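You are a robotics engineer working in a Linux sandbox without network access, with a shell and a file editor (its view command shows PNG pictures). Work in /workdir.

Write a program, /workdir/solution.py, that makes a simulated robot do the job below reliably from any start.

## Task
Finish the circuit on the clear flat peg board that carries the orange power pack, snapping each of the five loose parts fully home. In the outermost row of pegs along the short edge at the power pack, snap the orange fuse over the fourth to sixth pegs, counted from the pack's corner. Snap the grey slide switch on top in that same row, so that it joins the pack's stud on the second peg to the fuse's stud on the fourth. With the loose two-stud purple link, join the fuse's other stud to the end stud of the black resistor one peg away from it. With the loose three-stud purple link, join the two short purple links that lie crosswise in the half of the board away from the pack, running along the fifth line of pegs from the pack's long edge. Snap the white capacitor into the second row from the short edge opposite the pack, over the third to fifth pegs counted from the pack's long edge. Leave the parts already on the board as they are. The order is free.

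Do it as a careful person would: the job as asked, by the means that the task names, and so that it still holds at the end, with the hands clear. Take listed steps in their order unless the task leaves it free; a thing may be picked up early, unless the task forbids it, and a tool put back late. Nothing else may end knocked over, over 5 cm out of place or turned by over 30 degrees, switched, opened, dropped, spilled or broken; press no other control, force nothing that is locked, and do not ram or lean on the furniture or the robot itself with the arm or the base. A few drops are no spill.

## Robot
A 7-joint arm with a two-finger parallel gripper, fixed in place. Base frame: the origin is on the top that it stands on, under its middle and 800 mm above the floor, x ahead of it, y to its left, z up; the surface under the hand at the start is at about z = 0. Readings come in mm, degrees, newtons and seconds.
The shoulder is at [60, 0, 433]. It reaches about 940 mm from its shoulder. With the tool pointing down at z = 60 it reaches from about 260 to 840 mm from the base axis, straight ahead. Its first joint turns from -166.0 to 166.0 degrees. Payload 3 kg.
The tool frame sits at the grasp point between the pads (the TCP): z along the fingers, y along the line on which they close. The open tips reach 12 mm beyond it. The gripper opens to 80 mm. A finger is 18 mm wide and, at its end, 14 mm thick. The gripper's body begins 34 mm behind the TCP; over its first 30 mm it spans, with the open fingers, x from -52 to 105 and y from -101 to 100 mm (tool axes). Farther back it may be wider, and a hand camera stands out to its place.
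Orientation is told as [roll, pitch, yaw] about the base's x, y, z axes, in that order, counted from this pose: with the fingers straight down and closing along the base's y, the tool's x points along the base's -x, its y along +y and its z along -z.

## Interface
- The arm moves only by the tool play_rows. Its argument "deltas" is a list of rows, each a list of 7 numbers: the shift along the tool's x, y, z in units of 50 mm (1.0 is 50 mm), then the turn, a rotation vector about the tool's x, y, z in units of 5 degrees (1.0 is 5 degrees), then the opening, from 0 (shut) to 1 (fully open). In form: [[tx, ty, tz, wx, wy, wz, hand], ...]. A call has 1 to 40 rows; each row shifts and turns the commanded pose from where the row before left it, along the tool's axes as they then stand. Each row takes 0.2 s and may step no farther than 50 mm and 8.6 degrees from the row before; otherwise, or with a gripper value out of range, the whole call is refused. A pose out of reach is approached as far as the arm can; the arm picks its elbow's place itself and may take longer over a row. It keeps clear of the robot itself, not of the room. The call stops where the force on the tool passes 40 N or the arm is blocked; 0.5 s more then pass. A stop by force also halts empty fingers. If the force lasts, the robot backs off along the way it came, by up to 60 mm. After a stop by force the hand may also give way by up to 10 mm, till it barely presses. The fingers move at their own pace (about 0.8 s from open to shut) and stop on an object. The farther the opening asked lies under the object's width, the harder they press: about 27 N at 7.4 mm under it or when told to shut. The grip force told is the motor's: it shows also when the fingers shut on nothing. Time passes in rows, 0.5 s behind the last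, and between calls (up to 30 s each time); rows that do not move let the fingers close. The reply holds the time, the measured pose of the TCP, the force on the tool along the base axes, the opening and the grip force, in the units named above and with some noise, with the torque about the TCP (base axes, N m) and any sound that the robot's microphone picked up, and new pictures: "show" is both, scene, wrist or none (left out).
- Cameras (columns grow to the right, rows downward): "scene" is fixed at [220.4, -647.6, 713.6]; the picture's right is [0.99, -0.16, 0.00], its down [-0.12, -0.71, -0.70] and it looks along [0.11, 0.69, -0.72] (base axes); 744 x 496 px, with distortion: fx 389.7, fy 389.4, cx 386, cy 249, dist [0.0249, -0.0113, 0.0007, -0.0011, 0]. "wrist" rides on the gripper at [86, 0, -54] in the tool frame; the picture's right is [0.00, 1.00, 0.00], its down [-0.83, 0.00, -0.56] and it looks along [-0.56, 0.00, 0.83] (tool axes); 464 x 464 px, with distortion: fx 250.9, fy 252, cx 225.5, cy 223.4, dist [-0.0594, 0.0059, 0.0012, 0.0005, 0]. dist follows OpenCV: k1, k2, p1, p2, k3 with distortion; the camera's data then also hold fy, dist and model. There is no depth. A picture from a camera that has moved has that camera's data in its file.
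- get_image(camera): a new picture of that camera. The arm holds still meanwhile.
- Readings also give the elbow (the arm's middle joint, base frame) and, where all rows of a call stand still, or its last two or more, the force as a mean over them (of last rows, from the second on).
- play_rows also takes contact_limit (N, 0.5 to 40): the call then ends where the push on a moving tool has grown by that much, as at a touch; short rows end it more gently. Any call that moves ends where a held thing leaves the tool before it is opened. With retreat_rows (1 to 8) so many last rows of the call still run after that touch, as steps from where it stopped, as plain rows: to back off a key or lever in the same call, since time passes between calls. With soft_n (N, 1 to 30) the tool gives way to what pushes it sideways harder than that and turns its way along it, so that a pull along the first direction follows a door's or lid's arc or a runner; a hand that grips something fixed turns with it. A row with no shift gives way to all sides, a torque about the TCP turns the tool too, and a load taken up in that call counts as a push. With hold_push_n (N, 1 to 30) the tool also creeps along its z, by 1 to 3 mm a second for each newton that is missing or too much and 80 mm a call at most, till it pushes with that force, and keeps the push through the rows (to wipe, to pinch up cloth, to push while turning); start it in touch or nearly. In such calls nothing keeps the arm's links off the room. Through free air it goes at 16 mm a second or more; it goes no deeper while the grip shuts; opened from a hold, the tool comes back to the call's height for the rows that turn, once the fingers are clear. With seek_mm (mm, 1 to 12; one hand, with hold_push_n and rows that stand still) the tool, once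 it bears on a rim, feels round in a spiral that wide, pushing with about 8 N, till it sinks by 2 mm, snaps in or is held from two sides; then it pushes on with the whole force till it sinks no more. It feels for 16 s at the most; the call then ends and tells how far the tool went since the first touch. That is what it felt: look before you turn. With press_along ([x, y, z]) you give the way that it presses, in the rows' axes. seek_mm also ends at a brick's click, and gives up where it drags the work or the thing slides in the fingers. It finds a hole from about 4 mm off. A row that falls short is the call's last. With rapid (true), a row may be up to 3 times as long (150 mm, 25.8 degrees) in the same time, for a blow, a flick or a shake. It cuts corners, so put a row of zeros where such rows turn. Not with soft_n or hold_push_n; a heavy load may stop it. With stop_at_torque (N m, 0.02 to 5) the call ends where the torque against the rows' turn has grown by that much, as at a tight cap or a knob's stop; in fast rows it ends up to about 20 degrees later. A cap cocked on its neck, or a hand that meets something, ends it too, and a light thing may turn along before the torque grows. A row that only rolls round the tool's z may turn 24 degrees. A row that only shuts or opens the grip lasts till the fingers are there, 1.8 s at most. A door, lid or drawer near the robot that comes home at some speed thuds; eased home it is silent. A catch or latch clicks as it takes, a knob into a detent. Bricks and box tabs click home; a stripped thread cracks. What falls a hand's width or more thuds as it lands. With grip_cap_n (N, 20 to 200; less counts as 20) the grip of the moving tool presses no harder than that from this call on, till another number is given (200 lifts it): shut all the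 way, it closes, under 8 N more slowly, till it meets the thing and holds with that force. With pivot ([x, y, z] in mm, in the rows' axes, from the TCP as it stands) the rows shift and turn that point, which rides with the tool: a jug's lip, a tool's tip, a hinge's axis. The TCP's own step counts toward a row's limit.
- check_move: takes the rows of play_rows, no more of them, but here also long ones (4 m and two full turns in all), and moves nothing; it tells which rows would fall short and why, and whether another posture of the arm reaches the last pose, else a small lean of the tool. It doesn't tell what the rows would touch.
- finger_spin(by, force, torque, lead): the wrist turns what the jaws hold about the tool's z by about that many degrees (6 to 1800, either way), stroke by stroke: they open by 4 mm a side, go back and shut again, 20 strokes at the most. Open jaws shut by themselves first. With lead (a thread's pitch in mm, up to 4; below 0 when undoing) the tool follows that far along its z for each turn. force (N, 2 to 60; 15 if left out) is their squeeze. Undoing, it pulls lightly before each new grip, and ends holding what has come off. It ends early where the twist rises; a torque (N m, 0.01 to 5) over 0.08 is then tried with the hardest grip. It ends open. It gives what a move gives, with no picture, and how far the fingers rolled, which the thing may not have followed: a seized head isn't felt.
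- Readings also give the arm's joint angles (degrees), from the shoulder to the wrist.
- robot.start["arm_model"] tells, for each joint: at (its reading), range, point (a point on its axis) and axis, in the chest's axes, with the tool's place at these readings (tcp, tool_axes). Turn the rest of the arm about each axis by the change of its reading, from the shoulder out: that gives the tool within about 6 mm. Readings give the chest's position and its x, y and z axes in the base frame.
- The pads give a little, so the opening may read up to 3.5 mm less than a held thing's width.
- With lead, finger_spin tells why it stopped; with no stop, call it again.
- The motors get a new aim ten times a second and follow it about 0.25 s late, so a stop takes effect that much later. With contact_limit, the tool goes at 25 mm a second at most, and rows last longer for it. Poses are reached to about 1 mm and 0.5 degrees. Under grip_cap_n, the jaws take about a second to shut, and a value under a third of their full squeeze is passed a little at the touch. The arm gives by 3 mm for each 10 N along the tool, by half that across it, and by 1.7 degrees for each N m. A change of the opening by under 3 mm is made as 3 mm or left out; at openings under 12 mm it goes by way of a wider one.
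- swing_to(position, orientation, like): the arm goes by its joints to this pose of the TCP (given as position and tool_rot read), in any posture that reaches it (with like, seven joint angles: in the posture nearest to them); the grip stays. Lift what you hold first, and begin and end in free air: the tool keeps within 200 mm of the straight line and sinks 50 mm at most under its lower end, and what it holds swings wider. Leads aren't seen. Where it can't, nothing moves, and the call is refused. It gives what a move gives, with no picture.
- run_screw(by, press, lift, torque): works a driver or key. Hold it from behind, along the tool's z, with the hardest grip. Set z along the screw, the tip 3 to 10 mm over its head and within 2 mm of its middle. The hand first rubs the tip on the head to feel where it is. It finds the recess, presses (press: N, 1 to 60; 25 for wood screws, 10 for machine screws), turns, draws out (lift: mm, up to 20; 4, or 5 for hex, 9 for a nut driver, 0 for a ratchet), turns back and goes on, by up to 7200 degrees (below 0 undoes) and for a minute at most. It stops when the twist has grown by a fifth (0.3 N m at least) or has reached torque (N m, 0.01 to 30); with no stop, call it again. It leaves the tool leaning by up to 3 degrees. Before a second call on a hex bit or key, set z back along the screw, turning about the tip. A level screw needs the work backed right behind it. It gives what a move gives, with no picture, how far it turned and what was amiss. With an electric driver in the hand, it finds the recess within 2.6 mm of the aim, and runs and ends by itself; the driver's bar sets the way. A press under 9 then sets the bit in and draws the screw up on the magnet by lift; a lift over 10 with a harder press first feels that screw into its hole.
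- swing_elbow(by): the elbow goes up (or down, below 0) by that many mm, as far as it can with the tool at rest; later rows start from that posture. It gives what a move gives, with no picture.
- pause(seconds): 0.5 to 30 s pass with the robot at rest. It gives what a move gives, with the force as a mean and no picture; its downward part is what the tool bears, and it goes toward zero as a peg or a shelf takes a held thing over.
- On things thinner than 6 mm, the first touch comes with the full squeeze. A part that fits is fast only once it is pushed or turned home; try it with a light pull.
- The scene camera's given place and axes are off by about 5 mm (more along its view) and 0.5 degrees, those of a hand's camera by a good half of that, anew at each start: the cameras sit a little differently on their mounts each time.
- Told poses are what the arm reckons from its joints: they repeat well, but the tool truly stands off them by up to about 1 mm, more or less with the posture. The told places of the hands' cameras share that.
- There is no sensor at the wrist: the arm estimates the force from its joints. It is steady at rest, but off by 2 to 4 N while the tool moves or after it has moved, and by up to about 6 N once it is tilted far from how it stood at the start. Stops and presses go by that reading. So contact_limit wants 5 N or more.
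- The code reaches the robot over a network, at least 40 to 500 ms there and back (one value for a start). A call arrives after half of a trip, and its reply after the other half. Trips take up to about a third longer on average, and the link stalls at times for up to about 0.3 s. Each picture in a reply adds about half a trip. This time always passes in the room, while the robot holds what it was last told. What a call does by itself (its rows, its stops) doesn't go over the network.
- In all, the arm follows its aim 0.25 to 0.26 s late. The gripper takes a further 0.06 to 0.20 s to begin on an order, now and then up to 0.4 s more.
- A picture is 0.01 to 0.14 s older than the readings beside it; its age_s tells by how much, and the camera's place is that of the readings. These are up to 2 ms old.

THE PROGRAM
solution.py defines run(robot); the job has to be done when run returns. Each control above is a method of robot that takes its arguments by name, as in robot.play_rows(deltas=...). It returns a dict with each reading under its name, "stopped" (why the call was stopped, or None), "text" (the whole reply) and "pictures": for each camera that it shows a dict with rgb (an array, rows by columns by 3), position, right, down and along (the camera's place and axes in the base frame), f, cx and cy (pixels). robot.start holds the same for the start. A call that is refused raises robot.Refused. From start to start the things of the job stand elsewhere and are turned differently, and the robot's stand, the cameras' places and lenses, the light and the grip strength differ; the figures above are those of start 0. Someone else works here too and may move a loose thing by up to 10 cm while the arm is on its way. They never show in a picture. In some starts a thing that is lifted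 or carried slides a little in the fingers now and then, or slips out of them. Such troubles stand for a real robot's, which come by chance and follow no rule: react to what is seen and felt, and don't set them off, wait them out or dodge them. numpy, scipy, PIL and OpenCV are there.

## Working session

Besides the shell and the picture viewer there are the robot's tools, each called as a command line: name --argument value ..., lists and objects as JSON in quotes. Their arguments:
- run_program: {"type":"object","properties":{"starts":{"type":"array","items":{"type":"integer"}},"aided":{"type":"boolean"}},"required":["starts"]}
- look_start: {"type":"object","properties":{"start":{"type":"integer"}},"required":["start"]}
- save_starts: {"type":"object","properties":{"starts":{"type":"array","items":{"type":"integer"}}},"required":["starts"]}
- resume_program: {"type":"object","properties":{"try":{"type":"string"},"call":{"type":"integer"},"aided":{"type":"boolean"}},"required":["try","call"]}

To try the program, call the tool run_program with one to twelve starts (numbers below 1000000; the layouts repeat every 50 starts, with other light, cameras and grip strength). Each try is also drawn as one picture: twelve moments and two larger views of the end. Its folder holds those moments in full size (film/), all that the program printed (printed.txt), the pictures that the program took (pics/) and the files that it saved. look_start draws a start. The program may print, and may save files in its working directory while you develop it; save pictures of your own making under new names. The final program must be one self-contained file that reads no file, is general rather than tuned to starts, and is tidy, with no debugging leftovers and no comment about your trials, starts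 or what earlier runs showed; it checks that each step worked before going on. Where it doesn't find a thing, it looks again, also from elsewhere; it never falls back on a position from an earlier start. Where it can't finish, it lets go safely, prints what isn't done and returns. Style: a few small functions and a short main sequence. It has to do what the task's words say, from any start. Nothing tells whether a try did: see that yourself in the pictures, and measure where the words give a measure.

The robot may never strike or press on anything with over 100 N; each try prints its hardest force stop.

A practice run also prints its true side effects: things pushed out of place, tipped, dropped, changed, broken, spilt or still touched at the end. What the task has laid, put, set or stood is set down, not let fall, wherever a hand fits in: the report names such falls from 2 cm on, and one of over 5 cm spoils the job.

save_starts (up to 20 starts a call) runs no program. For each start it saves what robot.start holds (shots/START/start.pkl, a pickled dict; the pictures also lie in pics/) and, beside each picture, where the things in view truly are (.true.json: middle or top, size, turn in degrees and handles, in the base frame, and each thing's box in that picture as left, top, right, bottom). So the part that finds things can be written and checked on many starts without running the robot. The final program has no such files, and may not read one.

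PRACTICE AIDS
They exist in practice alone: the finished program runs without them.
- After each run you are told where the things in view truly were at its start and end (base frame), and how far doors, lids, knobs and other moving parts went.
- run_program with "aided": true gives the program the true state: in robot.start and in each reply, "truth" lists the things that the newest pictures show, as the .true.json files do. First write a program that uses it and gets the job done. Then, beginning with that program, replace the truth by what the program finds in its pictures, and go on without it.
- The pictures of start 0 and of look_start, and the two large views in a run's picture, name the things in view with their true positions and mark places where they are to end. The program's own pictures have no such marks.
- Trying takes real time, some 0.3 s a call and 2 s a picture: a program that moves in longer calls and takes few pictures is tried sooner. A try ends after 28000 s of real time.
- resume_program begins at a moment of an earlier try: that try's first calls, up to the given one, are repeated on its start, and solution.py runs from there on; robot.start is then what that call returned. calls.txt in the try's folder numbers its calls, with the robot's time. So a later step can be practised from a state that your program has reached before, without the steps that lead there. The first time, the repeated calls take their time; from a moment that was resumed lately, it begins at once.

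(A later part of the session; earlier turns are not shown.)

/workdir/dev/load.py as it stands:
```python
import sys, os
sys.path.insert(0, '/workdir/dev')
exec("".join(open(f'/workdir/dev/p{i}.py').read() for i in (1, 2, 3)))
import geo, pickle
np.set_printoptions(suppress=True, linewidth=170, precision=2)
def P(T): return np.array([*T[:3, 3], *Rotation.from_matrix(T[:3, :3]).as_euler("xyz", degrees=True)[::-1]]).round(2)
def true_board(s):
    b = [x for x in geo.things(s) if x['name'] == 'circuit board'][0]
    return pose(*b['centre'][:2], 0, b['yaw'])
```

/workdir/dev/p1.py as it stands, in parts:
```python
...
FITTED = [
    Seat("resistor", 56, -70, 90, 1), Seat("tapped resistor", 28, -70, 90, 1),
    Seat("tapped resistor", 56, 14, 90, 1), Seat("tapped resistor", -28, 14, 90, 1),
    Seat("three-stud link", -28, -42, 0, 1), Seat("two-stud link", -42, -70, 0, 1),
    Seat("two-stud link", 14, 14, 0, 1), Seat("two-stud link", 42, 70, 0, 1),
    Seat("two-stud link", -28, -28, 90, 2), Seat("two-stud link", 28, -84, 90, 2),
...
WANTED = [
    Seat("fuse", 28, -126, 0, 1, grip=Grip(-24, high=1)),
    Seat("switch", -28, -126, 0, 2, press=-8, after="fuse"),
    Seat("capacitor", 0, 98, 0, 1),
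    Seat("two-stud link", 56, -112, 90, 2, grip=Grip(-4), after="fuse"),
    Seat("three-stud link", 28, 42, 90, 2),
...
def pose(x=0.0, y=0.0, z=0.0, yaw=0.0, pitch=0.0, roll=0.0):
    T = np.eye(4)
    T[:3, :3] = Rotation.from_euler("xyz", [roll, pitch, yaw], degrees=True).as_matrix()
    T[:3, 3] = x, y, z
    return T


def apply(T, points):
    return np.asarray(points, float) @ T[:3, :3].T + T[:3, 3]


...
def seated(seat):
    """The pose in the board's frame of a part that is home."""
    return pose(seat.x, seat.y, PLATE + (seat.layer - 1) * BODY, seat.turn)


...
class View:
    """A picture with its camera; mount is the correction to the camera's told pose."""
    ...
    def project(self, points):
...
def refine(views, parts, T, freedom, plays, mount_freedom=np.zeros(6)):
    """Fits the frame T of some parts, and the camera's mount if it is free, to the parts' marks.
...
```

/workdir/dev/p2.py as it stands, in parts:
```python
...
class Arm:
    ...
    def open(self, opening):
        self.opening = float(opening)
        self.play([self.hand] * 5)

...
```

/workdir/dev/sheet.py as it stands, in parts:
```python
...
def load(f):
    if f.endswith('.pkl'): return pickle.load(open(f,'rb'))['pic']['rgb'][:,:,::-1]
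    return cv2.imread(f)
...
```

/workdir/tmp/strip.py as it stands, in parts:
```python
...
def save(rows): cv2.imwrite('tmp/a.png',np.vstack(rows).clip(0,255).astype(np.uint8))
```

```bash
cd /workdir; grep -n "" runs/074_start25/log.txt | sed -n '1,75p' | cut -c1-190 | grep -v "push/press t"; echo; grep -n "refine switch\|heard\|SETBACK" runs/074_start25/log.txt | sed -E 's/refine switch \[[^]]*\]//' | cut -c1-150 | head -90
```

```text
1:#1 _run/persist/free_hand t268.5 [582.1, 531.9, 45.9] [-0.1, 0.0, -6.8] F [0.9, -2.0, 1.0] w 13.3 0.1  mean force: [0.83, -2.03, 0.94]
2:#2 persist/free_hand/rise/move t269.8 [582.1, 531.6, 94.8] [-0.1, 0.0, -6.8] F [-0.4, -0.1, 0.0] w 13.3 0.0 
3:#3 hover/approach/soar/move t271.0 [571.1, 520.6, 150.4] [0.1, -0.1, -6.7] F [-0.5, -3.0, -0.5] w 13.3 0.0 
4:#4 hover/approach/soar/swing t272.4 [566.8, 525.2, 149.9] [0.0, 0.2, -6.7] F [-2.2, -0.2, -2.4] w 13.3 0.0 
5:#5 hover/approach/travel/move t273.7 [576.1, 533.4, 95.2] [-0.2, -0.2, -7.2] F [-1.4, -1.6, -0.9] w 30.3 0.0 
6:#6 hover/approach/travel/move t274.9 [575.1, 534.6, 51.4] [0.1, -0.2, -6.6] F [-0.2, -0.9, -0.3] w 30.3 0.1 
7:#7 persist/secure/press_again/look PIC wrist
8:   refine board [532.54 412.25   0.   173.2    0.     0.  ] d [ 0.23 -0.15  0.    0.03  0.    0.  ] ['15/15'] 
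9:#8 press_again/set_true/miss/look PIC wrist
10:   refine board [532.48 412.26   0.   173.18   0.     0.  ] d [ 0.07  0.    0.   -0.02  0.    0.  ] ['15/15'] 
11:   refine switch [573.76 534.07  12.85 172.61  -0.28   0.  ] d [ 1.49  0.15 -0.15 -0.56 -0.28  0.  ] ['4/4'] 
12:#9 secure/press_again/set_true/open t277.6 [575.2, 534.6, 51.6] [0.1, -0.2, -6.6] F [-0.1, -1.0, -0.2] w 30.3 0.0  mean force: [-0.11, -0.96, -0.15]
13:#10 secure/press_again/set_true/move t278.7 [575.4, 533.7, 37.1] [0.2, 0.3, -6.6] F [-0.4, -2.1, 0.3] w 30.3 0.2 
14:#11 secure/press_again/set_true/move t279.8 [575.7, 533.9, 28.4] [0.1, -0.2, -7.1] F [1.1, -1.3, -1.7] w 30.3 0.0 
15:#12 secure/press_again/set_true/open t281.8 [575.7, 534.0, 28.3] [0.1, -0.2, -7.1] F [0.2, -1.3, 2.2] w 22.2 4.3  mean force: [0.31, -1.12, 0.32]
16:#13 secure/press_again/set_true/move t282.9 [576.2, 533.7, 28.4] [0.1, -0.1, -7.1] F [-1.3, -1.8, 0.5] w 22.2 5.0 
17:#14 secure/press_again/set_true/move t283.9 [578.1, 534.4, 28.3] [0.1, -0.2, -7.1] F [-1.3, -3.2, 0.4] w 22.2 4.7 
18:#15 secure/press_again/set_true/move t284.9 [577.9, 533.7, 28.4] [0.1, -0.2, -7.1] F [-1.1, -1.9, 2.2] w 22.2 4.1 
19:#16 secure/press_again/set_true/move t286.0 [577.4, 533.7, 28.4] [0.1, -0.2, -7.2] F [-0.5, -2.9, 2.1] w 22.2 4.0 
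20:#17 secure/press_again/set_true/open t288.1 [576.2, 533.5, 28.2] [0.1, -0.2, -7.2] F [-1.5, -1.6, 1.9] w 27.0 0.0  mean force: [-1.32, -1.78, 1.87]
21:#18 secure/press_again/set_true/move t289.1 [575.2, 534.4, 51.3] [-0.4, -0.1, -6.6] F [-0.8, 0.6, -1.1] w 27.0 0.0 
22:#19 press_again/set_true/miss/look PIC wrist
23:   refine board [533.46 411.79   0.   172.88   0.     0.  ] d [-1.03  0.35  0.   -0.29  0.    0.  ] ['16/16'] 
24:   refine switch [576.6  533.32  13.05 173.42   0.46   0.  ] d [0.25 0.06 0.05 0.53 0.46 0.  ] ['4/4'] 
25:#20 secure/press_again/push/open t291.5 [575.2, 534.5, 51.2] [-0.4, -0.1, -6.7] F [-0.7, 0.7, -1.1] w 12.9 0.0  mean force: [-0.79, 0.68, -1.1]
26:#21 secure/press_again/push/move t292.6 [584.8, 531.8, 51.6] [0.2, 0.1, -7.0] F [-0.7, -1.3, -2.2] w 12.9 0.1 
27:#22 secure/press_again/push/move t293.6 [585.1, 532.1, 38.9] [0.2, 0.1, -7.0] F [-2.4, -2.2, -0.7] w 12.9 0.1 
28:#23 press_again/push/press/touch t295.9 [585.7, 532.7, 32.9] [0.2, 0.1, -7.0] F [-1.3, -1.2, 0.9] w 12.9 0.0 stopped in row 8: the force on the tool changed by as much as was asked; the c
43:#38 approach/soar/rise/move t312.9 [585.0, 532.4, 95.9] [-0.2, 0.0, -7.0] F [0.5, -1.1, -0.4] w 12.9 0.1 
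44:#39 hover/approach/soar/move t314.1 [572.0, 520.4, 149.6] [0.1, -0.2, -7.0] F [-0.7, -0.2, 1.2] w 12.9 0.1 
45:#40 hover/approach/soar/swing t315.0 [567.7, 524.4, 149.6] [0.0, -0.2, -7.0] F [0.8, -2.3, 1.1] w 12.9 0.1 
46:#41 hover/approach/travel/move t316.3 [577.3, 533.1, 95.3] [0.1, 0.3, -7.0] F [-1.7, -0.3, -0.7] w 30.0 0.1 
47:#42 hover/approach/travel/move t317.5 [576.6, 533.0, 52.0] [0.0, -0.1, -7.5] F [-1.5, 0.1, 2.1] w 30.0 0.1 
48:#43 persist/secure/press_again/look PIC wrist
49:   refine board [533.46 411.36   0.   172.95   0.     0.  ] d [-0.06  0.43  0.    0.07  0.    0.  ] ['15/15'] 
50:#44 press_again/set_true/miss/look PIC wrist
51:   refine board [533.42 411.37   0.   172.94   0.     0.  ] d [ 0.04 -0.01  0.   -0.01  0.    0.  ] ['15/15'] 
52:   refine switch [575.5  533.01  12.9  173.27  -0.11   0.  ] d [ 1.19  0.1  -0.1   0.33 -0.11  0.  ] ['4/4'] 
53:#45 secure/press_again/set_true/open t320.2 [576.6, 533.0, 52.1] [0.0, -0.2, -7.5] F [-1.5, 0.2, 2.2] w 30.0 0.0  mean force: [-1.5, 0.19, 2.15]
54:#46 secure/press_again/set_true/move t321.2 [576.6, 533.2, 36.2] [-0.1, -0.1, -7.0] F [-1.0, -0.8, 1.3] w 30.0 0.0 
55:#47 secure/press_again/set_true/move t322.3 [576.6, 533.5, 28.4] [0.1, 0.3, -7.0] F [-0.9, -1.2, 0.3] w 30.0 0.0 
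56:#48 secure/press_again/set_true/move t323.3 [576.9, 532.8, 28.3] [0.0, -0.2, -7.0] F [-1.6, -1.2, 0.3] w 30.0 0.0 
57:#49 secure/press_again/set_true/open t325.7 [577.0, 532.8, 28.1] [0.0, -0.2, -7.0] F [-1.5, -1.2, 0.2] w 22.2 4.6  mean force: [-1.46, -1.15, 0.27]
58:#50 secure/press_again/set_true/move t326.7 [577.8, 532.4, 28.2] [0.0, -0.2, -7.0] F [-1.7, -0.3, 0.4] w 22.2 4.5 
59:#51 secure/press_again/set_true/open t328.6 [577.8, 532.4, 28.2] [0.0, -0.2, -7.0] F [-1.6, -0.8, 0.2] w 27.0 0.0  mean force: [-1.6, -0.69, 0.3]
60:#52 secure/press_again/set_true/move t329.6 [577.1, 532.6, 50.8] [0.0, -0.2, -7.0] F [-0.8, -1.5, -0.1] w 27.0 0.1 
61:#53 press_again/set_true/miss/look PIC wrist
62:   refine board [533.33 411.38   0.   172.84   0.     0.  ] d [ 0.09 -0.    0.   -0.1   0.    0.  ] ['15/15'] 
63:   refine switch [576.32 532.77  12.93 173.27  -0.16   0.  ] d [ 0.47  0.19 -0.07  0.43 -0.16  0.  ] ['4/4'] 
64:#54 secure/press_again/push/open t332.1 [577.0, 532.6, 51.4] [0.0, -0.2, -7.0] F [-0.4, -1.3, -0.4] w 12.9 0.1  mean force: [-0.4, -1.28, -0.37]
65:#55 secure/press_again/push/move t333.1 [584.2, 531.9, 51.6] [0.1, 0.3, -7.5] F [-2.6, -1.3, 0.6] w 12.9 0.2 
66:#56 secure/press_again/push/move t334.2 [585.2, 532.6, 38.6] [-0.2, -0.1, -6.9] F [0.8, -1.4, 1.2] w 12.9 0.0 
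67:#57 secure/press_again/push/move t335.2 [584.8, 531.5, 40.0] [-0.1, -0.1, -7.0] F [0.7, -1.0, 0.3] w 12.9 0.1 
68:#58 secure/press_again/push/move t336.3 [585.3, 532.3, 38.6] [0.0, 0.4, -7.5] F [-0.3, -1.9, -0.1] w 12.9 0.0 
69:#59 secure/press_again/push/move t337.3 [583.8, 531.9, 40.1] [-0.1, -0.1, -6.9] F [-1.1, -0.6, -0.8] w 12.9 0.0 
70:#60 press_again/push/press/touch t340.4 [585.1, 532.0, 31.1] [-0.2, -0.1, -7.0] F [-1.5, -2.4, 0.0] w 12.9 0.0 stopped in row 12: the force on the tool changed by as much as was asked; th

11:    d [ 1.49  0.15 -0.15 -0.56 -0.28  0.  ] ['4/4'] 
24:    d [0.25 0.06 0.05 0.53 0.46 0.  ] ['4/4'] 
52:    d [ 1.19  0.1  -0.1   0.33 -0.11  0.  ] ['4/4'] 
63:    d [ 0.47  0.19 -0.07  0.43 -0.16  0.  ] ['4/4'] 
93:    d [ 0.48  0.46 -0.04  0.71 -0.04  0.  ] ['4/4'] 
209:    d [ 0.73 -0.06 -0.11  0.7  -0.35  0.  ] ['3/4'] 
236:    d [ 0.81  0.31 -0.1   0.48 -0.21  0.  ] ['4/4'] 
263:    d [ 0.83  0.41 -0.05  0.12  0.02  0.  ] ['4/4'] 
273:#243 secure/press_again/push/press t578.1 [573.1, 528.3, 30.9] [0.1, -0.1, -8.7] F [-4.2, -5.2, 17.4] w 12.9 0.2  heard: snap stops so far: 1, the
274:#244 secure/press_again/push/press t579.7 [572.5, 528.3, 45.7] [0.0, 0.0, -8.7] F [-1.2, -0.7, -0.9] w 12.9 0.1  heard: pop stops so far: 1, the h
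291:#260 _run/push/press t600.1 [573.5, 528.8, 31.2] [0.1, -0.1, -8.3] F [-3.5, -4.7, 15.3] w 12.9 0.0  heard: snap stops so far: 1, the hardest at 40
292:#261 _run/push/press t601.7 [572.7, 528.0, 45.7] [0.0, 0.0, -8.3] F [-2.8, -0.8, -0.6] w 12.9 0.1  heard: pop stops so far: 1, the hardest at 40 N
303:    d [ 0.85  0.4  -0.09  0.32 -0.15 -0.  ] ['4/4'] 
331:    d [ 1.16  0.12 -0.11 -0.02 -0.16  0.  ] ['4/4'] 
341:    d [ 0.53 -0.37 -0.06  0.37 -0.13  0.  ] ['4/4'] 
367:    d [ 0.88 -0.03 -0.09 -0.18 -0.15  0.  ] ['4/4'] 
464:    d [ 0.88  0.25 -0.1   0.14 -0.19  0.  ] ['4/4'] 
491:    d [ 0.83  0.36 -0.06  0.08 -0.02  0.  ] ['4/4'] 
502:#449 secure/press_again/push/press t832.9 [576.3, 530.2, 30.8] [0.1, -0.2, -8.8] F [-4.3, -5.1, 18.8] w 12.9 0.7  heard: snap stops so far: 1, the
503:#450 secure/press_again/push/press t834.5 [575.2, 529.9, 45.7] [0.0, -0.3, -8.8] F [0.2, -1.6, -1.0] w 12.9 0.0  heard: pop stops so far: 1, the h
513:    d [ 1.1   0.33 -0.09  0.   -0.11  0.  ] ['3/4'] 
528:    d [ 1.04 -0.37 -0.11  0.1  -0.21  0.  ] ['3/4'] 
540:    d [ 0.53 -0.24 -0.05  0.13 -0.08  0.  ] ['4/4'] 
594:    d [ 0.67  0.31 -0.03  0.33  0.08  0.  ] ['4/4'] 
602:#538 secure/press_again/push/press t940.1 [581.0, 531.8, 31.1] [0.1, 0.0, -9.5] F [-4.2, -4.1, 15.0] w 13.3 0.8  heard: snap stops so far: 1, the 
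603:#539 secure/press_again/push/press t941.4 [579.5, 530.3, 42.3] [0.0, 0.0, -9.4] F [-2.1, -1.9, -2.2] w 12.9 0.1  heard: pop stops so far: 1, the h
613:    d [ 0.9   0.32 -0.1   0.18 -0.22  0.  ] ['4/4'] 
639:    d [ 0.83  0.33 -0.09 -0.04 -0.12  0.  ] ['4/4'] 
740:    d [ 1.23  0.06 -0.12 -0.46 -0.16 -0.  ] ['4/4'] 
751:    d [ 0.52 -0.07 -0.07  0.8  -0.15 -0.  ] ['4/4'] 
778:    d [ 0.5   0.28 -0.04  0.91 -0.04  0.  ] ['3/4'] 
808:    d [ 0.51  0.45 -0.05  0.66 -0.07  0.  ] ['3/4'] 
858:    d [ 0.66  0.49 -0.06  0.41 -0.09  0.  ] ['3/4'] 
902:    d [ 0.62  0.28 -0.05  0.76 -0.03  0.  ] ['4/4'] 
927:    d [ 0.79  0.35 -0.08  0.68 -0.13  0.  ] ['3/4'] 
1026:    d [ 0.8   0.27 -0.08  0.4  -0.15  0.  ] ['4/4'] 
1053:    d [ 0.97  0.1  -0.1   0.19 -0.17 -0.  ] ['3/4'] 
1065:    d [ 0.47 -0.07 -0.04 -0.26 -0.01  0.  ] ['3/4'] 
1090:    d [ 0.78  0.08 -0.11 -0.06 -0.36  0.  ] ['4/4'] 
1123:#1007 _run/push/press t1517.5 [574.1, 529.9, 31.0] [0.0, -0.1, -11.8] F [-3.2, -2.7, 15.9] w 12.9 0.4  heard: snap stops so far: 1, the hardest a
```

```bash
cd /workdir; cat > tmp/s73.py <<'E'
exec(open('/workdir/dev/load.py').read())
from PIL import Image
mount=pose(2.14,0.19,-2.62,0.01,0.02,-0.07); board=pose(532.24,412.19,0,173.2)
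ds=[pickle.load(open(f'runs/073_start25/v{n:03d}.pkl','rb')) for n in (6,8,10,12,14,16,18,20,24)]
views=[View(d['pic'],mount) for d in ds]
for seat in WANTED[:2]+[FITTED[0],FITTED[8],FITTED[9],FITTED[10],FITTED[5]]:
    home=board@seated(seat)
    T,ag=refine(views,[(seat.name,pose())],home,(3,3,3,3,3,0),(3,2))
    print(seat.name,seat.x,seat.y,P(inv(home)@T),[int(a.sum()) for a in ag])
ims=[]
for k in (4,5,6,7,8):
    v=views[k]; c=v.project(apply(board,[-20,-126,12])).astype(int); im=np.pad(v.rgb,((100,100),(100,100),(0,0)))[c[1]+20:c[1]+180,c[0]+10:c[0]+190] if 0<=c[0]<464 and 0<=c[1]<464 else np.zeros((160,180,3))
    ims.append(cv2.resize(im.astype(np.uint8),(540,480),interpolation=cv2.INTER_CUBIC))
ims.append(cv2.resize(views[8].rgb[:300,60:400].astype(np.uint8),(540,480),interpolation=cv2.INTER_CUBIC))
Image.fromarray(np.vstack([np.hstack(ims[:3]),np.hstack(ims[3:])])).save('tmp/s73.png')
print([x for x in ds[-1]['truth'] if 'switch' in x['name'] or 'pack' in x['name'] or 'fuse' in x['name']])
E
python3 tmp/s73.py; sed -n '28,42p;70,86p' runs/074_start25/log.txt | cut -c1-130; sed -n '264,292p;1110,1126p' runs/074_start25/log.txt | cut -c1-140
```

```text
fuse 28 -126 [-0.39  0.18  2.05  0.31  5.01 -0.  ] [3, 2, 3, 3, 2, 2, 2, 0, 0]
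switch -28 -126 [ 0.28  0.48 -0.38 -0.13 -0.68  0.  ] [4, 3, 4, 3, 4, 3, 0, 1, 2]
resistor 56 -70 [ 0.77  0.18  3.54 -0.42 -6.92  0.  ] [3, 4, 3, 3, 3, 3, 4, 1, 1]
two-stud link -28 -28 [-0.13  0.08 -0.01 -0.18  0.33  0.  ] [3, 3, 3, 3, 3, 3, 3, 3, 2]
two-stud link 28 -84 [-0.11  0.23  0.12 -0.51  0.45  0.  ] [3, 3, 3, 3, 3, 3, 3, 2, 3]
two-stud link 56 -28 [-0.08  0.02 -0.02 -0.04  0.12  0.  ] [3, 3, 3, 3, 3, 3, 3, 3, 0]
two-stud link -42 -70 [ 0.03 -0.06 -0.11  0.06 -0.64  0.  ] [3, 3, 3, 3, 3, 3, 2, 3, 1]
[{'name': 'main switch', 'centre': [579.0, 533.0, 24.0], 'moves': 'slides', 'axis': [-0.99, 0.13, 0.0], 'now': 0.0, 'shut_open': [0.0, 6.0]}, {'name': 'slide switch module', 'centre': [576.0, 533.0, 17.0], 'size': [78.0, 22.0, 10.0], 'yaw': 173.0, 'tilt': 0, 'foot_top_z': [12.0, 22.0]}, {'name': 'power pack', 'centre': [615.0, 501.0, 16.0], 'size': [47.0, 77.0, 23.0], 'yaw': 173.0, 'tilt': 0, 'foot_top_z': [5.0, 28.0]}, {'name': 'fuse module', 'centre': [521.0, 540.0, 10.0], 'size': [78.0, 22.0, 10.0], 'yaw': 174.0, 'tilt': 0, 'foot_top_z': [5.0, 15.0]}]
#23 press_again/push/press/touch t295.9 [585.7, 532.7, 32.9] [0.2, 0.1, -7.0] F [-1.3, -1.2, 0.9] w 12.9 0.0 stopped in row 8: the
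#24 secure/press_again/push/press t297.0 [585.9, 532.9, 32.8] [0.1, 0.1, -7.0] F [-1.9, -1.7, 3.3] w 13.3 0.0 
#25 secure/press_again/push/press t298.0 [586.1, 533.2, 32.8] [0.2, 0.0, -7.0] F [-1.2, -1.7, 4.8] w 12.9 0.0 
#26 secure/press_again/push/press t299.1 [586.2, 533.2, 32.7] [0.2, 0.0, -7.0] F [-3.0, -1.8, 6.5] w 12.9 0.2 
#27 secure/press_again/push/press t300.1 [586.3, 533.6, 32.3] [0.2, 0.0, -7.0] F [-3.1, -3.5, 10.0] w 13.3 0.4 
#28 secure/press_again/push/press t301.2 [586.3, 533.7, 32.2] [0.2, 0.0, -7.0] F [-4.0, -4.6, 11.9] w 13.3 0.3 
#29 secure/press_again/push/press t302.2 [586.2, 533.2, 31.1] [0.2, 0.0, -7.0] F [-3.6, -5.2, 14.1] w 13.3 0.3 
#30 secure/press_again/push/press t303.3 [586.3, 533.3, 31.0] [-0.2, -0.1, -7.0] F [-2.8, -5.8, 15.9] w 13.3 0.0 
#31 secure/press_again/push/press t304.3 [586.3, 533.3, 31.0] [0.0, -0.2, -7.0] F [-1.9, -3.9, 16.9] w 13.3 0.7 
#32 secure/press_again/push/press t305.4 [586.4, 533.4, 31.0] [-0.1, -0.2, -7.0] F [-4.1, -6.1, 20.9] w 13.3 0.2 
#33 secure/press_again/push/press t306.4 [586.4, 533.4, 31.0] [0.1, -0.2, -7.0] F [-3.1, -4.2, 21.8] w 13.3 0.5 
#34 secure/press_again/push/press t307.5 [586.5, 533.4, 30.9] [0.0, -0.2, -7.0] F [-5.3, -6.2, 25.8] w 13.3 0.4 
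#35 secure/press_again/push/press t308.6 [586.5, 533.4, 30.9] [0.1, -0.2, -7.0] F [-4.3, -4.3, 26.7] w 13.3 0.4 
#36 secure/press_again/push/press t309.6 [586.6, 533.4, 30.9] [0.3, -0.3, -7.0] F [-4.5, -3.5, 29.5] w 13.3 0.9 
#37 secure/press_again/push/press t311.6 [585.2, 532.2, 46.5] [-0.3, 0.0, -7.0] F [0.9, -0.5, -1.0] w 12.9 0.1 
#60 press_again/push/press/touch t340.4 [585.1, 532.0, 31.1] [-0.2, -0.1, -7.0] F [-1.5, -2.4, 0.0] w 12.9 0.0 stopped in row 12: 
#61 secure/press_again/push/press t341.4 [585.4, 532.0, 31.1] [0.2, -0.2, -7.3] F [-2.5, -2.4, 3.5] w 12.9 0.2 
#62 secure/press_again/push/press t342.5 [585.4, 532.0, 31.1] [0.3, -0.2, -7.3] F [-3.1, -1.7, 4.9] w 12.9 0.0 
#63 secure/press_again/push/press t343.5 [585.4, 531.9, 31.1] [0.5, -0.3, -7.3] F [-1.5, -1.0, 7.3] w 12.9 0.2 
#64 secure/press_again/push/press t344.6 [585.4, 531.9, 31.1] [0.4, -0.3, -7.3] F [-2.3, -1.9, 9.1] w 12.9 0.5 
#65 secure/press_again/push/press t345.6 [585.4, 532.0, 31.0] [0.4, -0.3, -7.3] F [-3.3, -2.8, 11.1] w 12.9 0.5 
#66 secure/press_again/push/press t346.7 [585.5, 532.0, 31.0] [0.5, -0.3, -7.3] F [-3.6, -2.1, 14.0] w 12.9 0.1 
#67 secure/press_again/push/press t347.7 [585.4, 532.0, 31.0] [0.5, -0.3, -7.3] F [-2.4, -2.9, 15.5] w 13.3 0.1 
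#68 secure/press_again/push/press t348.8 [585.4, 532.0, 31.0] [0.6, -0.4, -7.3] F [-2.5, -2.2, 18.5] w 13.3 0.3 
#69 secure/press_again/push/press t349.8 [585.5, 532.0, 31.0] [0.6, -0.4, -7.3] F [-3.5, -3.2, 20.4] w 13.3 0.3 
#70 secure/press_again/push/press t350.9 [585.5, 532.0, 31.0] [0.7, -0.4, -7.3] F [-3.6, -2.3, 23.3] w 13.3 0.1 
#71 secure/press_again/push/press t351.9 [585.5, 532.0, 31.0] [0.7, -0.4, -7.3] F [-4.6, -3.3, 25.2] w 13.3 0.0 
#72 secure/press_again/push/press t353.0 [585.5, 532.0, 30.9] [0.9, -0.5, -7.3] F [-2.5, -2.3, 27.7] w 13.3 0.3 
#73 secure/press_again/push/press t355.0 [585.1, 531.6, 45.7] [0.2, -0.2, -7.3] F [-1.0, -2.2, 0.0] w 12.9 0.1 
#74 approach/soar/rise/move t356.2 [585.5, 531.5, 95.7] [0.2, -0.2, -7.3] F [-2.4, -0.5, -1.3] w 12.9 0.0 
#75 hover/approach/soar/move t357.5 [573.0, 519.0, 149.4] [0.1, -0.1, -7.3] F [-1.3, -0.8, 0.4] w 12.9 0.1 
#76 hover/approach/soar/swing t358.4 [568.0, 523.8, 150.5] [0.1, -0.1, -7.3] F [-1.2, -1.3, -1.2] w 12.9 0.0 
#234 secure/press_again/push/open t566.4 [563.6, 528.7, 52.7] [-0.1, 0.1, -8.7] F [-1.1, -1.1, 0.0] w 12.9 0.1  mean force: [-1.11, -1.04, 0
#235 secure/press_again/push/move t567.5 [572.9, 528.2, 50.9] [-0.1, 0.1, -8.7] F [-1.9, 0.5, 0.1] w 12.9 0.0  stops so far: 1, the hardest 
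#236 secure/press_again/push/move t568.5 [572.5, 527.8, 39.6] [0.3, -0.5, -8.7] F [-0.6, -2.0, 0.0] w 12.9 0.0  stops so far: 1, the hardest
#237 press_again/push/press/touch t571.8 [572.9, 528.0, 31.0] [-0.1, 0.0, -8.7] F [-1.7, -2.5, 2.0] w 12.9 0.1 stopped in row 12: the force 
#238 secure/press_again/push/press t572.8 [573.1, 528.1, 31.0] [0.0, 0.0, -8.7] F [-1.8, -2.7, 3.9] w 12.9 0.0  stops so far: 1, the hardest
#239 secure/press_again/push/press t573.9 [573.0, 528.1, 31.0] [0.1, -0.1, -8.7] F [-0.6, -2.5, 6.5] w 12.9 0.6  stops so far: 1, the hardes
#240 secure/press_again/push/press t574.9 [573.0, 528.1, 31.0] [0.1, -0.1, -8.7] F [-1.3, -3.2, 8.5] w 12.9 0.2  stops so far: 1, the hardes
#241 secure/press_again/push/press t576.0 [573.1, 528.2, 30.9] [0.0, -0.1, -8.7] F [-3.0, -5.1, 12.6] w 12.9 0.5  stops so far: 1, the harde
#242 secure/press_again/push/press t577.0 [573.1, 528.2, 30.9] [0.2, -0.1, -8.7] F [-2.6, -3.6, 13.5] w 12.9 0.9  stops so far: 1, the harde
#243 secure/press_again/push/press t578.1 [573.1, 528.3, 30.9] [0.1, -0.1, -8.7] F [-4.2, -5.2, 17.4] w 12.9 0.2  heard: snap stops so far: 
#244 secure/press_again/push/press t579.7 [572.5, 528.3, 45.7] [0.0, 0.0, -8.7] F [-1.2, -0.7, -0.9] w 12.9 0.1  heard: pop stops so far: 1,
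#245 approach/soar/rise/move t580.9 [572.7, 527.8, 95.4] [0.0, 0.0, -8.7] F [-0.5, -2.0, -1.9] w 12.9 0.0  stops so far: 1, the hardest at 4
#246 hover/approach/soar/move t582.2 [568.5, 523.4, 149.5] [0.0, 0.0, -8.7] F [-0.2, -0.5, 0.9] w 12.9 0.1  stops so far: 1, the hardest at 
#247 hover/approach/soar/swing t583.0 [564.0, 527.7, 150.6] [0.0, 0.0, -8.7] F [-1.2, -1.7, -0.8] w 12.9 0.0  stops so far: 1, the hardest a
#248 hover/approach/travel/move t584.3 [564.2, 529.5, 94.2] [0.0, 0.0, -8.7] F [-1.4, -4.4, 0.1] w 30.0 0.0  stops so far: 1, the hardest at
#249 hover/approach/travel/move t585.5 [564.7, 529.2, 52.2] [0.0, 0.0, -8.7] F [1.3, -1.2, -0.9] w 30.0 0.0  stops so far: 1, the hardest at
#250 _run/look PIC wrist
   refine board [518.43 408.98   0.   171.41   0.     0.  ] d [-0.23 -0.42  0.    0.02  0.    0.  ] ['15/15'] 
#251 _run/push/open t588.1 [564.7, 529.3, 52.3] [0.0, 0.0, -8.3] F [1.3, -0.8, -0.4] w 12.9 0.1  mean force: [1.26, -0.84, -0.49] stops so f
#252 _run/push/move t589.2 [573.4, 527.8, 51.2] [0.0, 0.0, -8.8] F [-2.5, -0.9, -0.6] w 12.9 0.0  stops so far: 1, the hardest at 40 N
#253 _run/push/move t590.2 [572.4, 528.2, 39.3] [0.0, 0.0, -8.8] F [-1.5, -1.6, 0.4] w 12.9 0.0  stops so far: 1, the hardest at 40 N
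#254 _run/push/press/touch t593.8 [573.1, 528.3, 31.3] [0.0, 0.0, -8.3] F [-1.2, -2.2, 0.0] w 12.9 0.1 stopped in row 12: the force on the t
#255 _run/push/press t594.8 [573.2, 528.4, 31.3] [0.0, 0.0, -8.3] F [-1.3, -2.3, 1.9] w 12.9 0.0  stops so far: 1, the hardest at 40 N
#256 _run/push/press t595.9 [573.4, 528.7, 31.3] [0.0, 0.0, -8.3] F [-2.4, -3.4, 5.5] w 12.9 0.4  stops so far: 1, the hardest at 40 N
#257 _run/push/press t596.9 [573.5, 528.7, 31.2] [0.1, 0.0, -8.3] F [-2.8, -2.8, 7.0] w 12.9 0.2  stops so far: 1, the hardest at 40 N
#258 _run/push/press t598.0 [573.5, 528.6, 31.2] [0.2, -0.1, -8.3] F [-3.1, -2.1, 9.8] w 12.9 0.2  stops so far: 1, the hardest at 40 N
#259 _run/push/press t599.0 [573.5, 528.7, 31.2] [0.2, -0.1, -8.3] F [-1.9, -3.0, 11.3] w 12.9 0.3  stops so far: 1, the hardest at 40 N
#260 _run/push/press t600.1 [573.5, 528.8, 31.2] [0.1, -0.1, -8.3] F [-3.5, -4.7, 15.3] w 12.9 0.0  heard: snap stops so far: 1, the hardest
#261 _run/push/press t601.7 [572.7, 528.0, 45.7] [0.0, 0.0, -8.3] F [-2.8, -0.8, -0.6] w 12.9 0.1  heard: pop stops so far: 1, the hardest a
#995 hover/approach/travel/move t1502.5 [565.6, 531.2, 95.1] [0.0, 0.0, -11.3] F [-0.5, -1.8, 2.4] w 30.0 0.1  stops so far: 1, the hardest 
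#996 hover/approach/travel/move t1503.8 [565.7, 530.5, 52.2] [0.1, 0.0, -11.8] F [-0.9, -0.9, 2.1] w 30.0 0.1  stops so far: 1, the hardest 
#997 _run/look PIC wrist
   refine board [513.71 413.     0.   168.59   0.     0.  ] d [-0.29  0.02  0.    0.02  0.    0.  ] ['16/16'] 
#998 _run/push/open t1506.1 [565.7, 530.5, 52.4] [0.1, 0.0, -11.8] F [-0.9, -0.8, 2.2] w 12.9 0.0  mean force: [-0.86, -0.82, 2.15] stops so
#999 _run/push/move t1507.1 [574.5, 528.8, 50.5] [0.0, 0.0, -11.2] F [-0.1, -1.3, -0.7] w 12.9 0.1  stops so far: 1, the hardest at 40 N
#1000 _run/push/move t1508.2 [573.8, 530.2, 40.1] [0.1, 0.0, -11.2] F [-2.8, -2.3, 0.8] w 12.9 0.0  stops so far: 1, the hardest at 40 N
#1001 _run/push/move t1509.2 [573.7, 529.2, 39.3] [0.1, 0.0, -11.7] F [-0.4, -0.7, 1.7] w 12.9 0.1  stops so far: 1, the hardest at 40 N
#1002 _run/push/press/touch t1512.3 [574.1, 529.9, 31.1] [-0.3, 0.0, -11.7] F [-4.0, -1.3, 5.1] w 12.9 0.2  stops so far: 1, the hardest at 
#1003 _run/push/press t1513.3 [574.2, 529.9, 31.0] [-0.3, 0.0, -11.7] F [-5.0, -2.4, 7.2] w 12.9 0.7  stops so far: 1, the hardest at 40 N
#1004 _run/push/press t1514.4 [574.2, 529.9, 31.0] [-0.1, -0.1, -11.7] F [-3.1, -1.5, 9.5] w 12.9 0.2  stops so far: 1, the hardest at 40 N
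#1005 _run/push/press t1515.5 [574.2, 529.9, 31.0] [-0.1, -0.1, -11.7] F [-1.9, -2.5, 11.0] w 12.9 0.4  stops so far: 1, the hardest at 40 N
#1006 _run/push/press t1516.5 [574.1, 529.9, 31.0] [0.0, -0.2, -11.7] F [-2.1, -1.7, 14.0] w 12.9 0.1  stops so far: 1, the hardest at 40 N
#1007 _run/push/press t1517.5 [574.1, 529.9, 31.0] [0.0, -0.1, -11.8] F [-3.2, -2.7, 15.9] w 12.9 0.4  heard: snap stops so far: 1, the hard
#1008 _run/push/press t1519.0 [573.1, 529.4, 42.4] [-0.4, 0.0, -11.7] F [-2.6, -1.2, -0.6] w 12.9 0.0  stops so far: 1, the hardest at 40 N
#1009 _run/persist/free_hand t1519.8 [573.6, 529.1, 43.3] [-0.4, 0.0, -11.7] F [-1.8, -0.9, -0.3] w 12.9 0.0  mean force: [-1.76, -0.88, -0.
#1010 persist/free_hand/rise/move t1521.1 [573.9, 529.0, 94.8] [-0.4, 0.0, -11.7] F [-2.5, -1.2, 0.0] w 12.9 0.1  stops so far: 1, the harde
```

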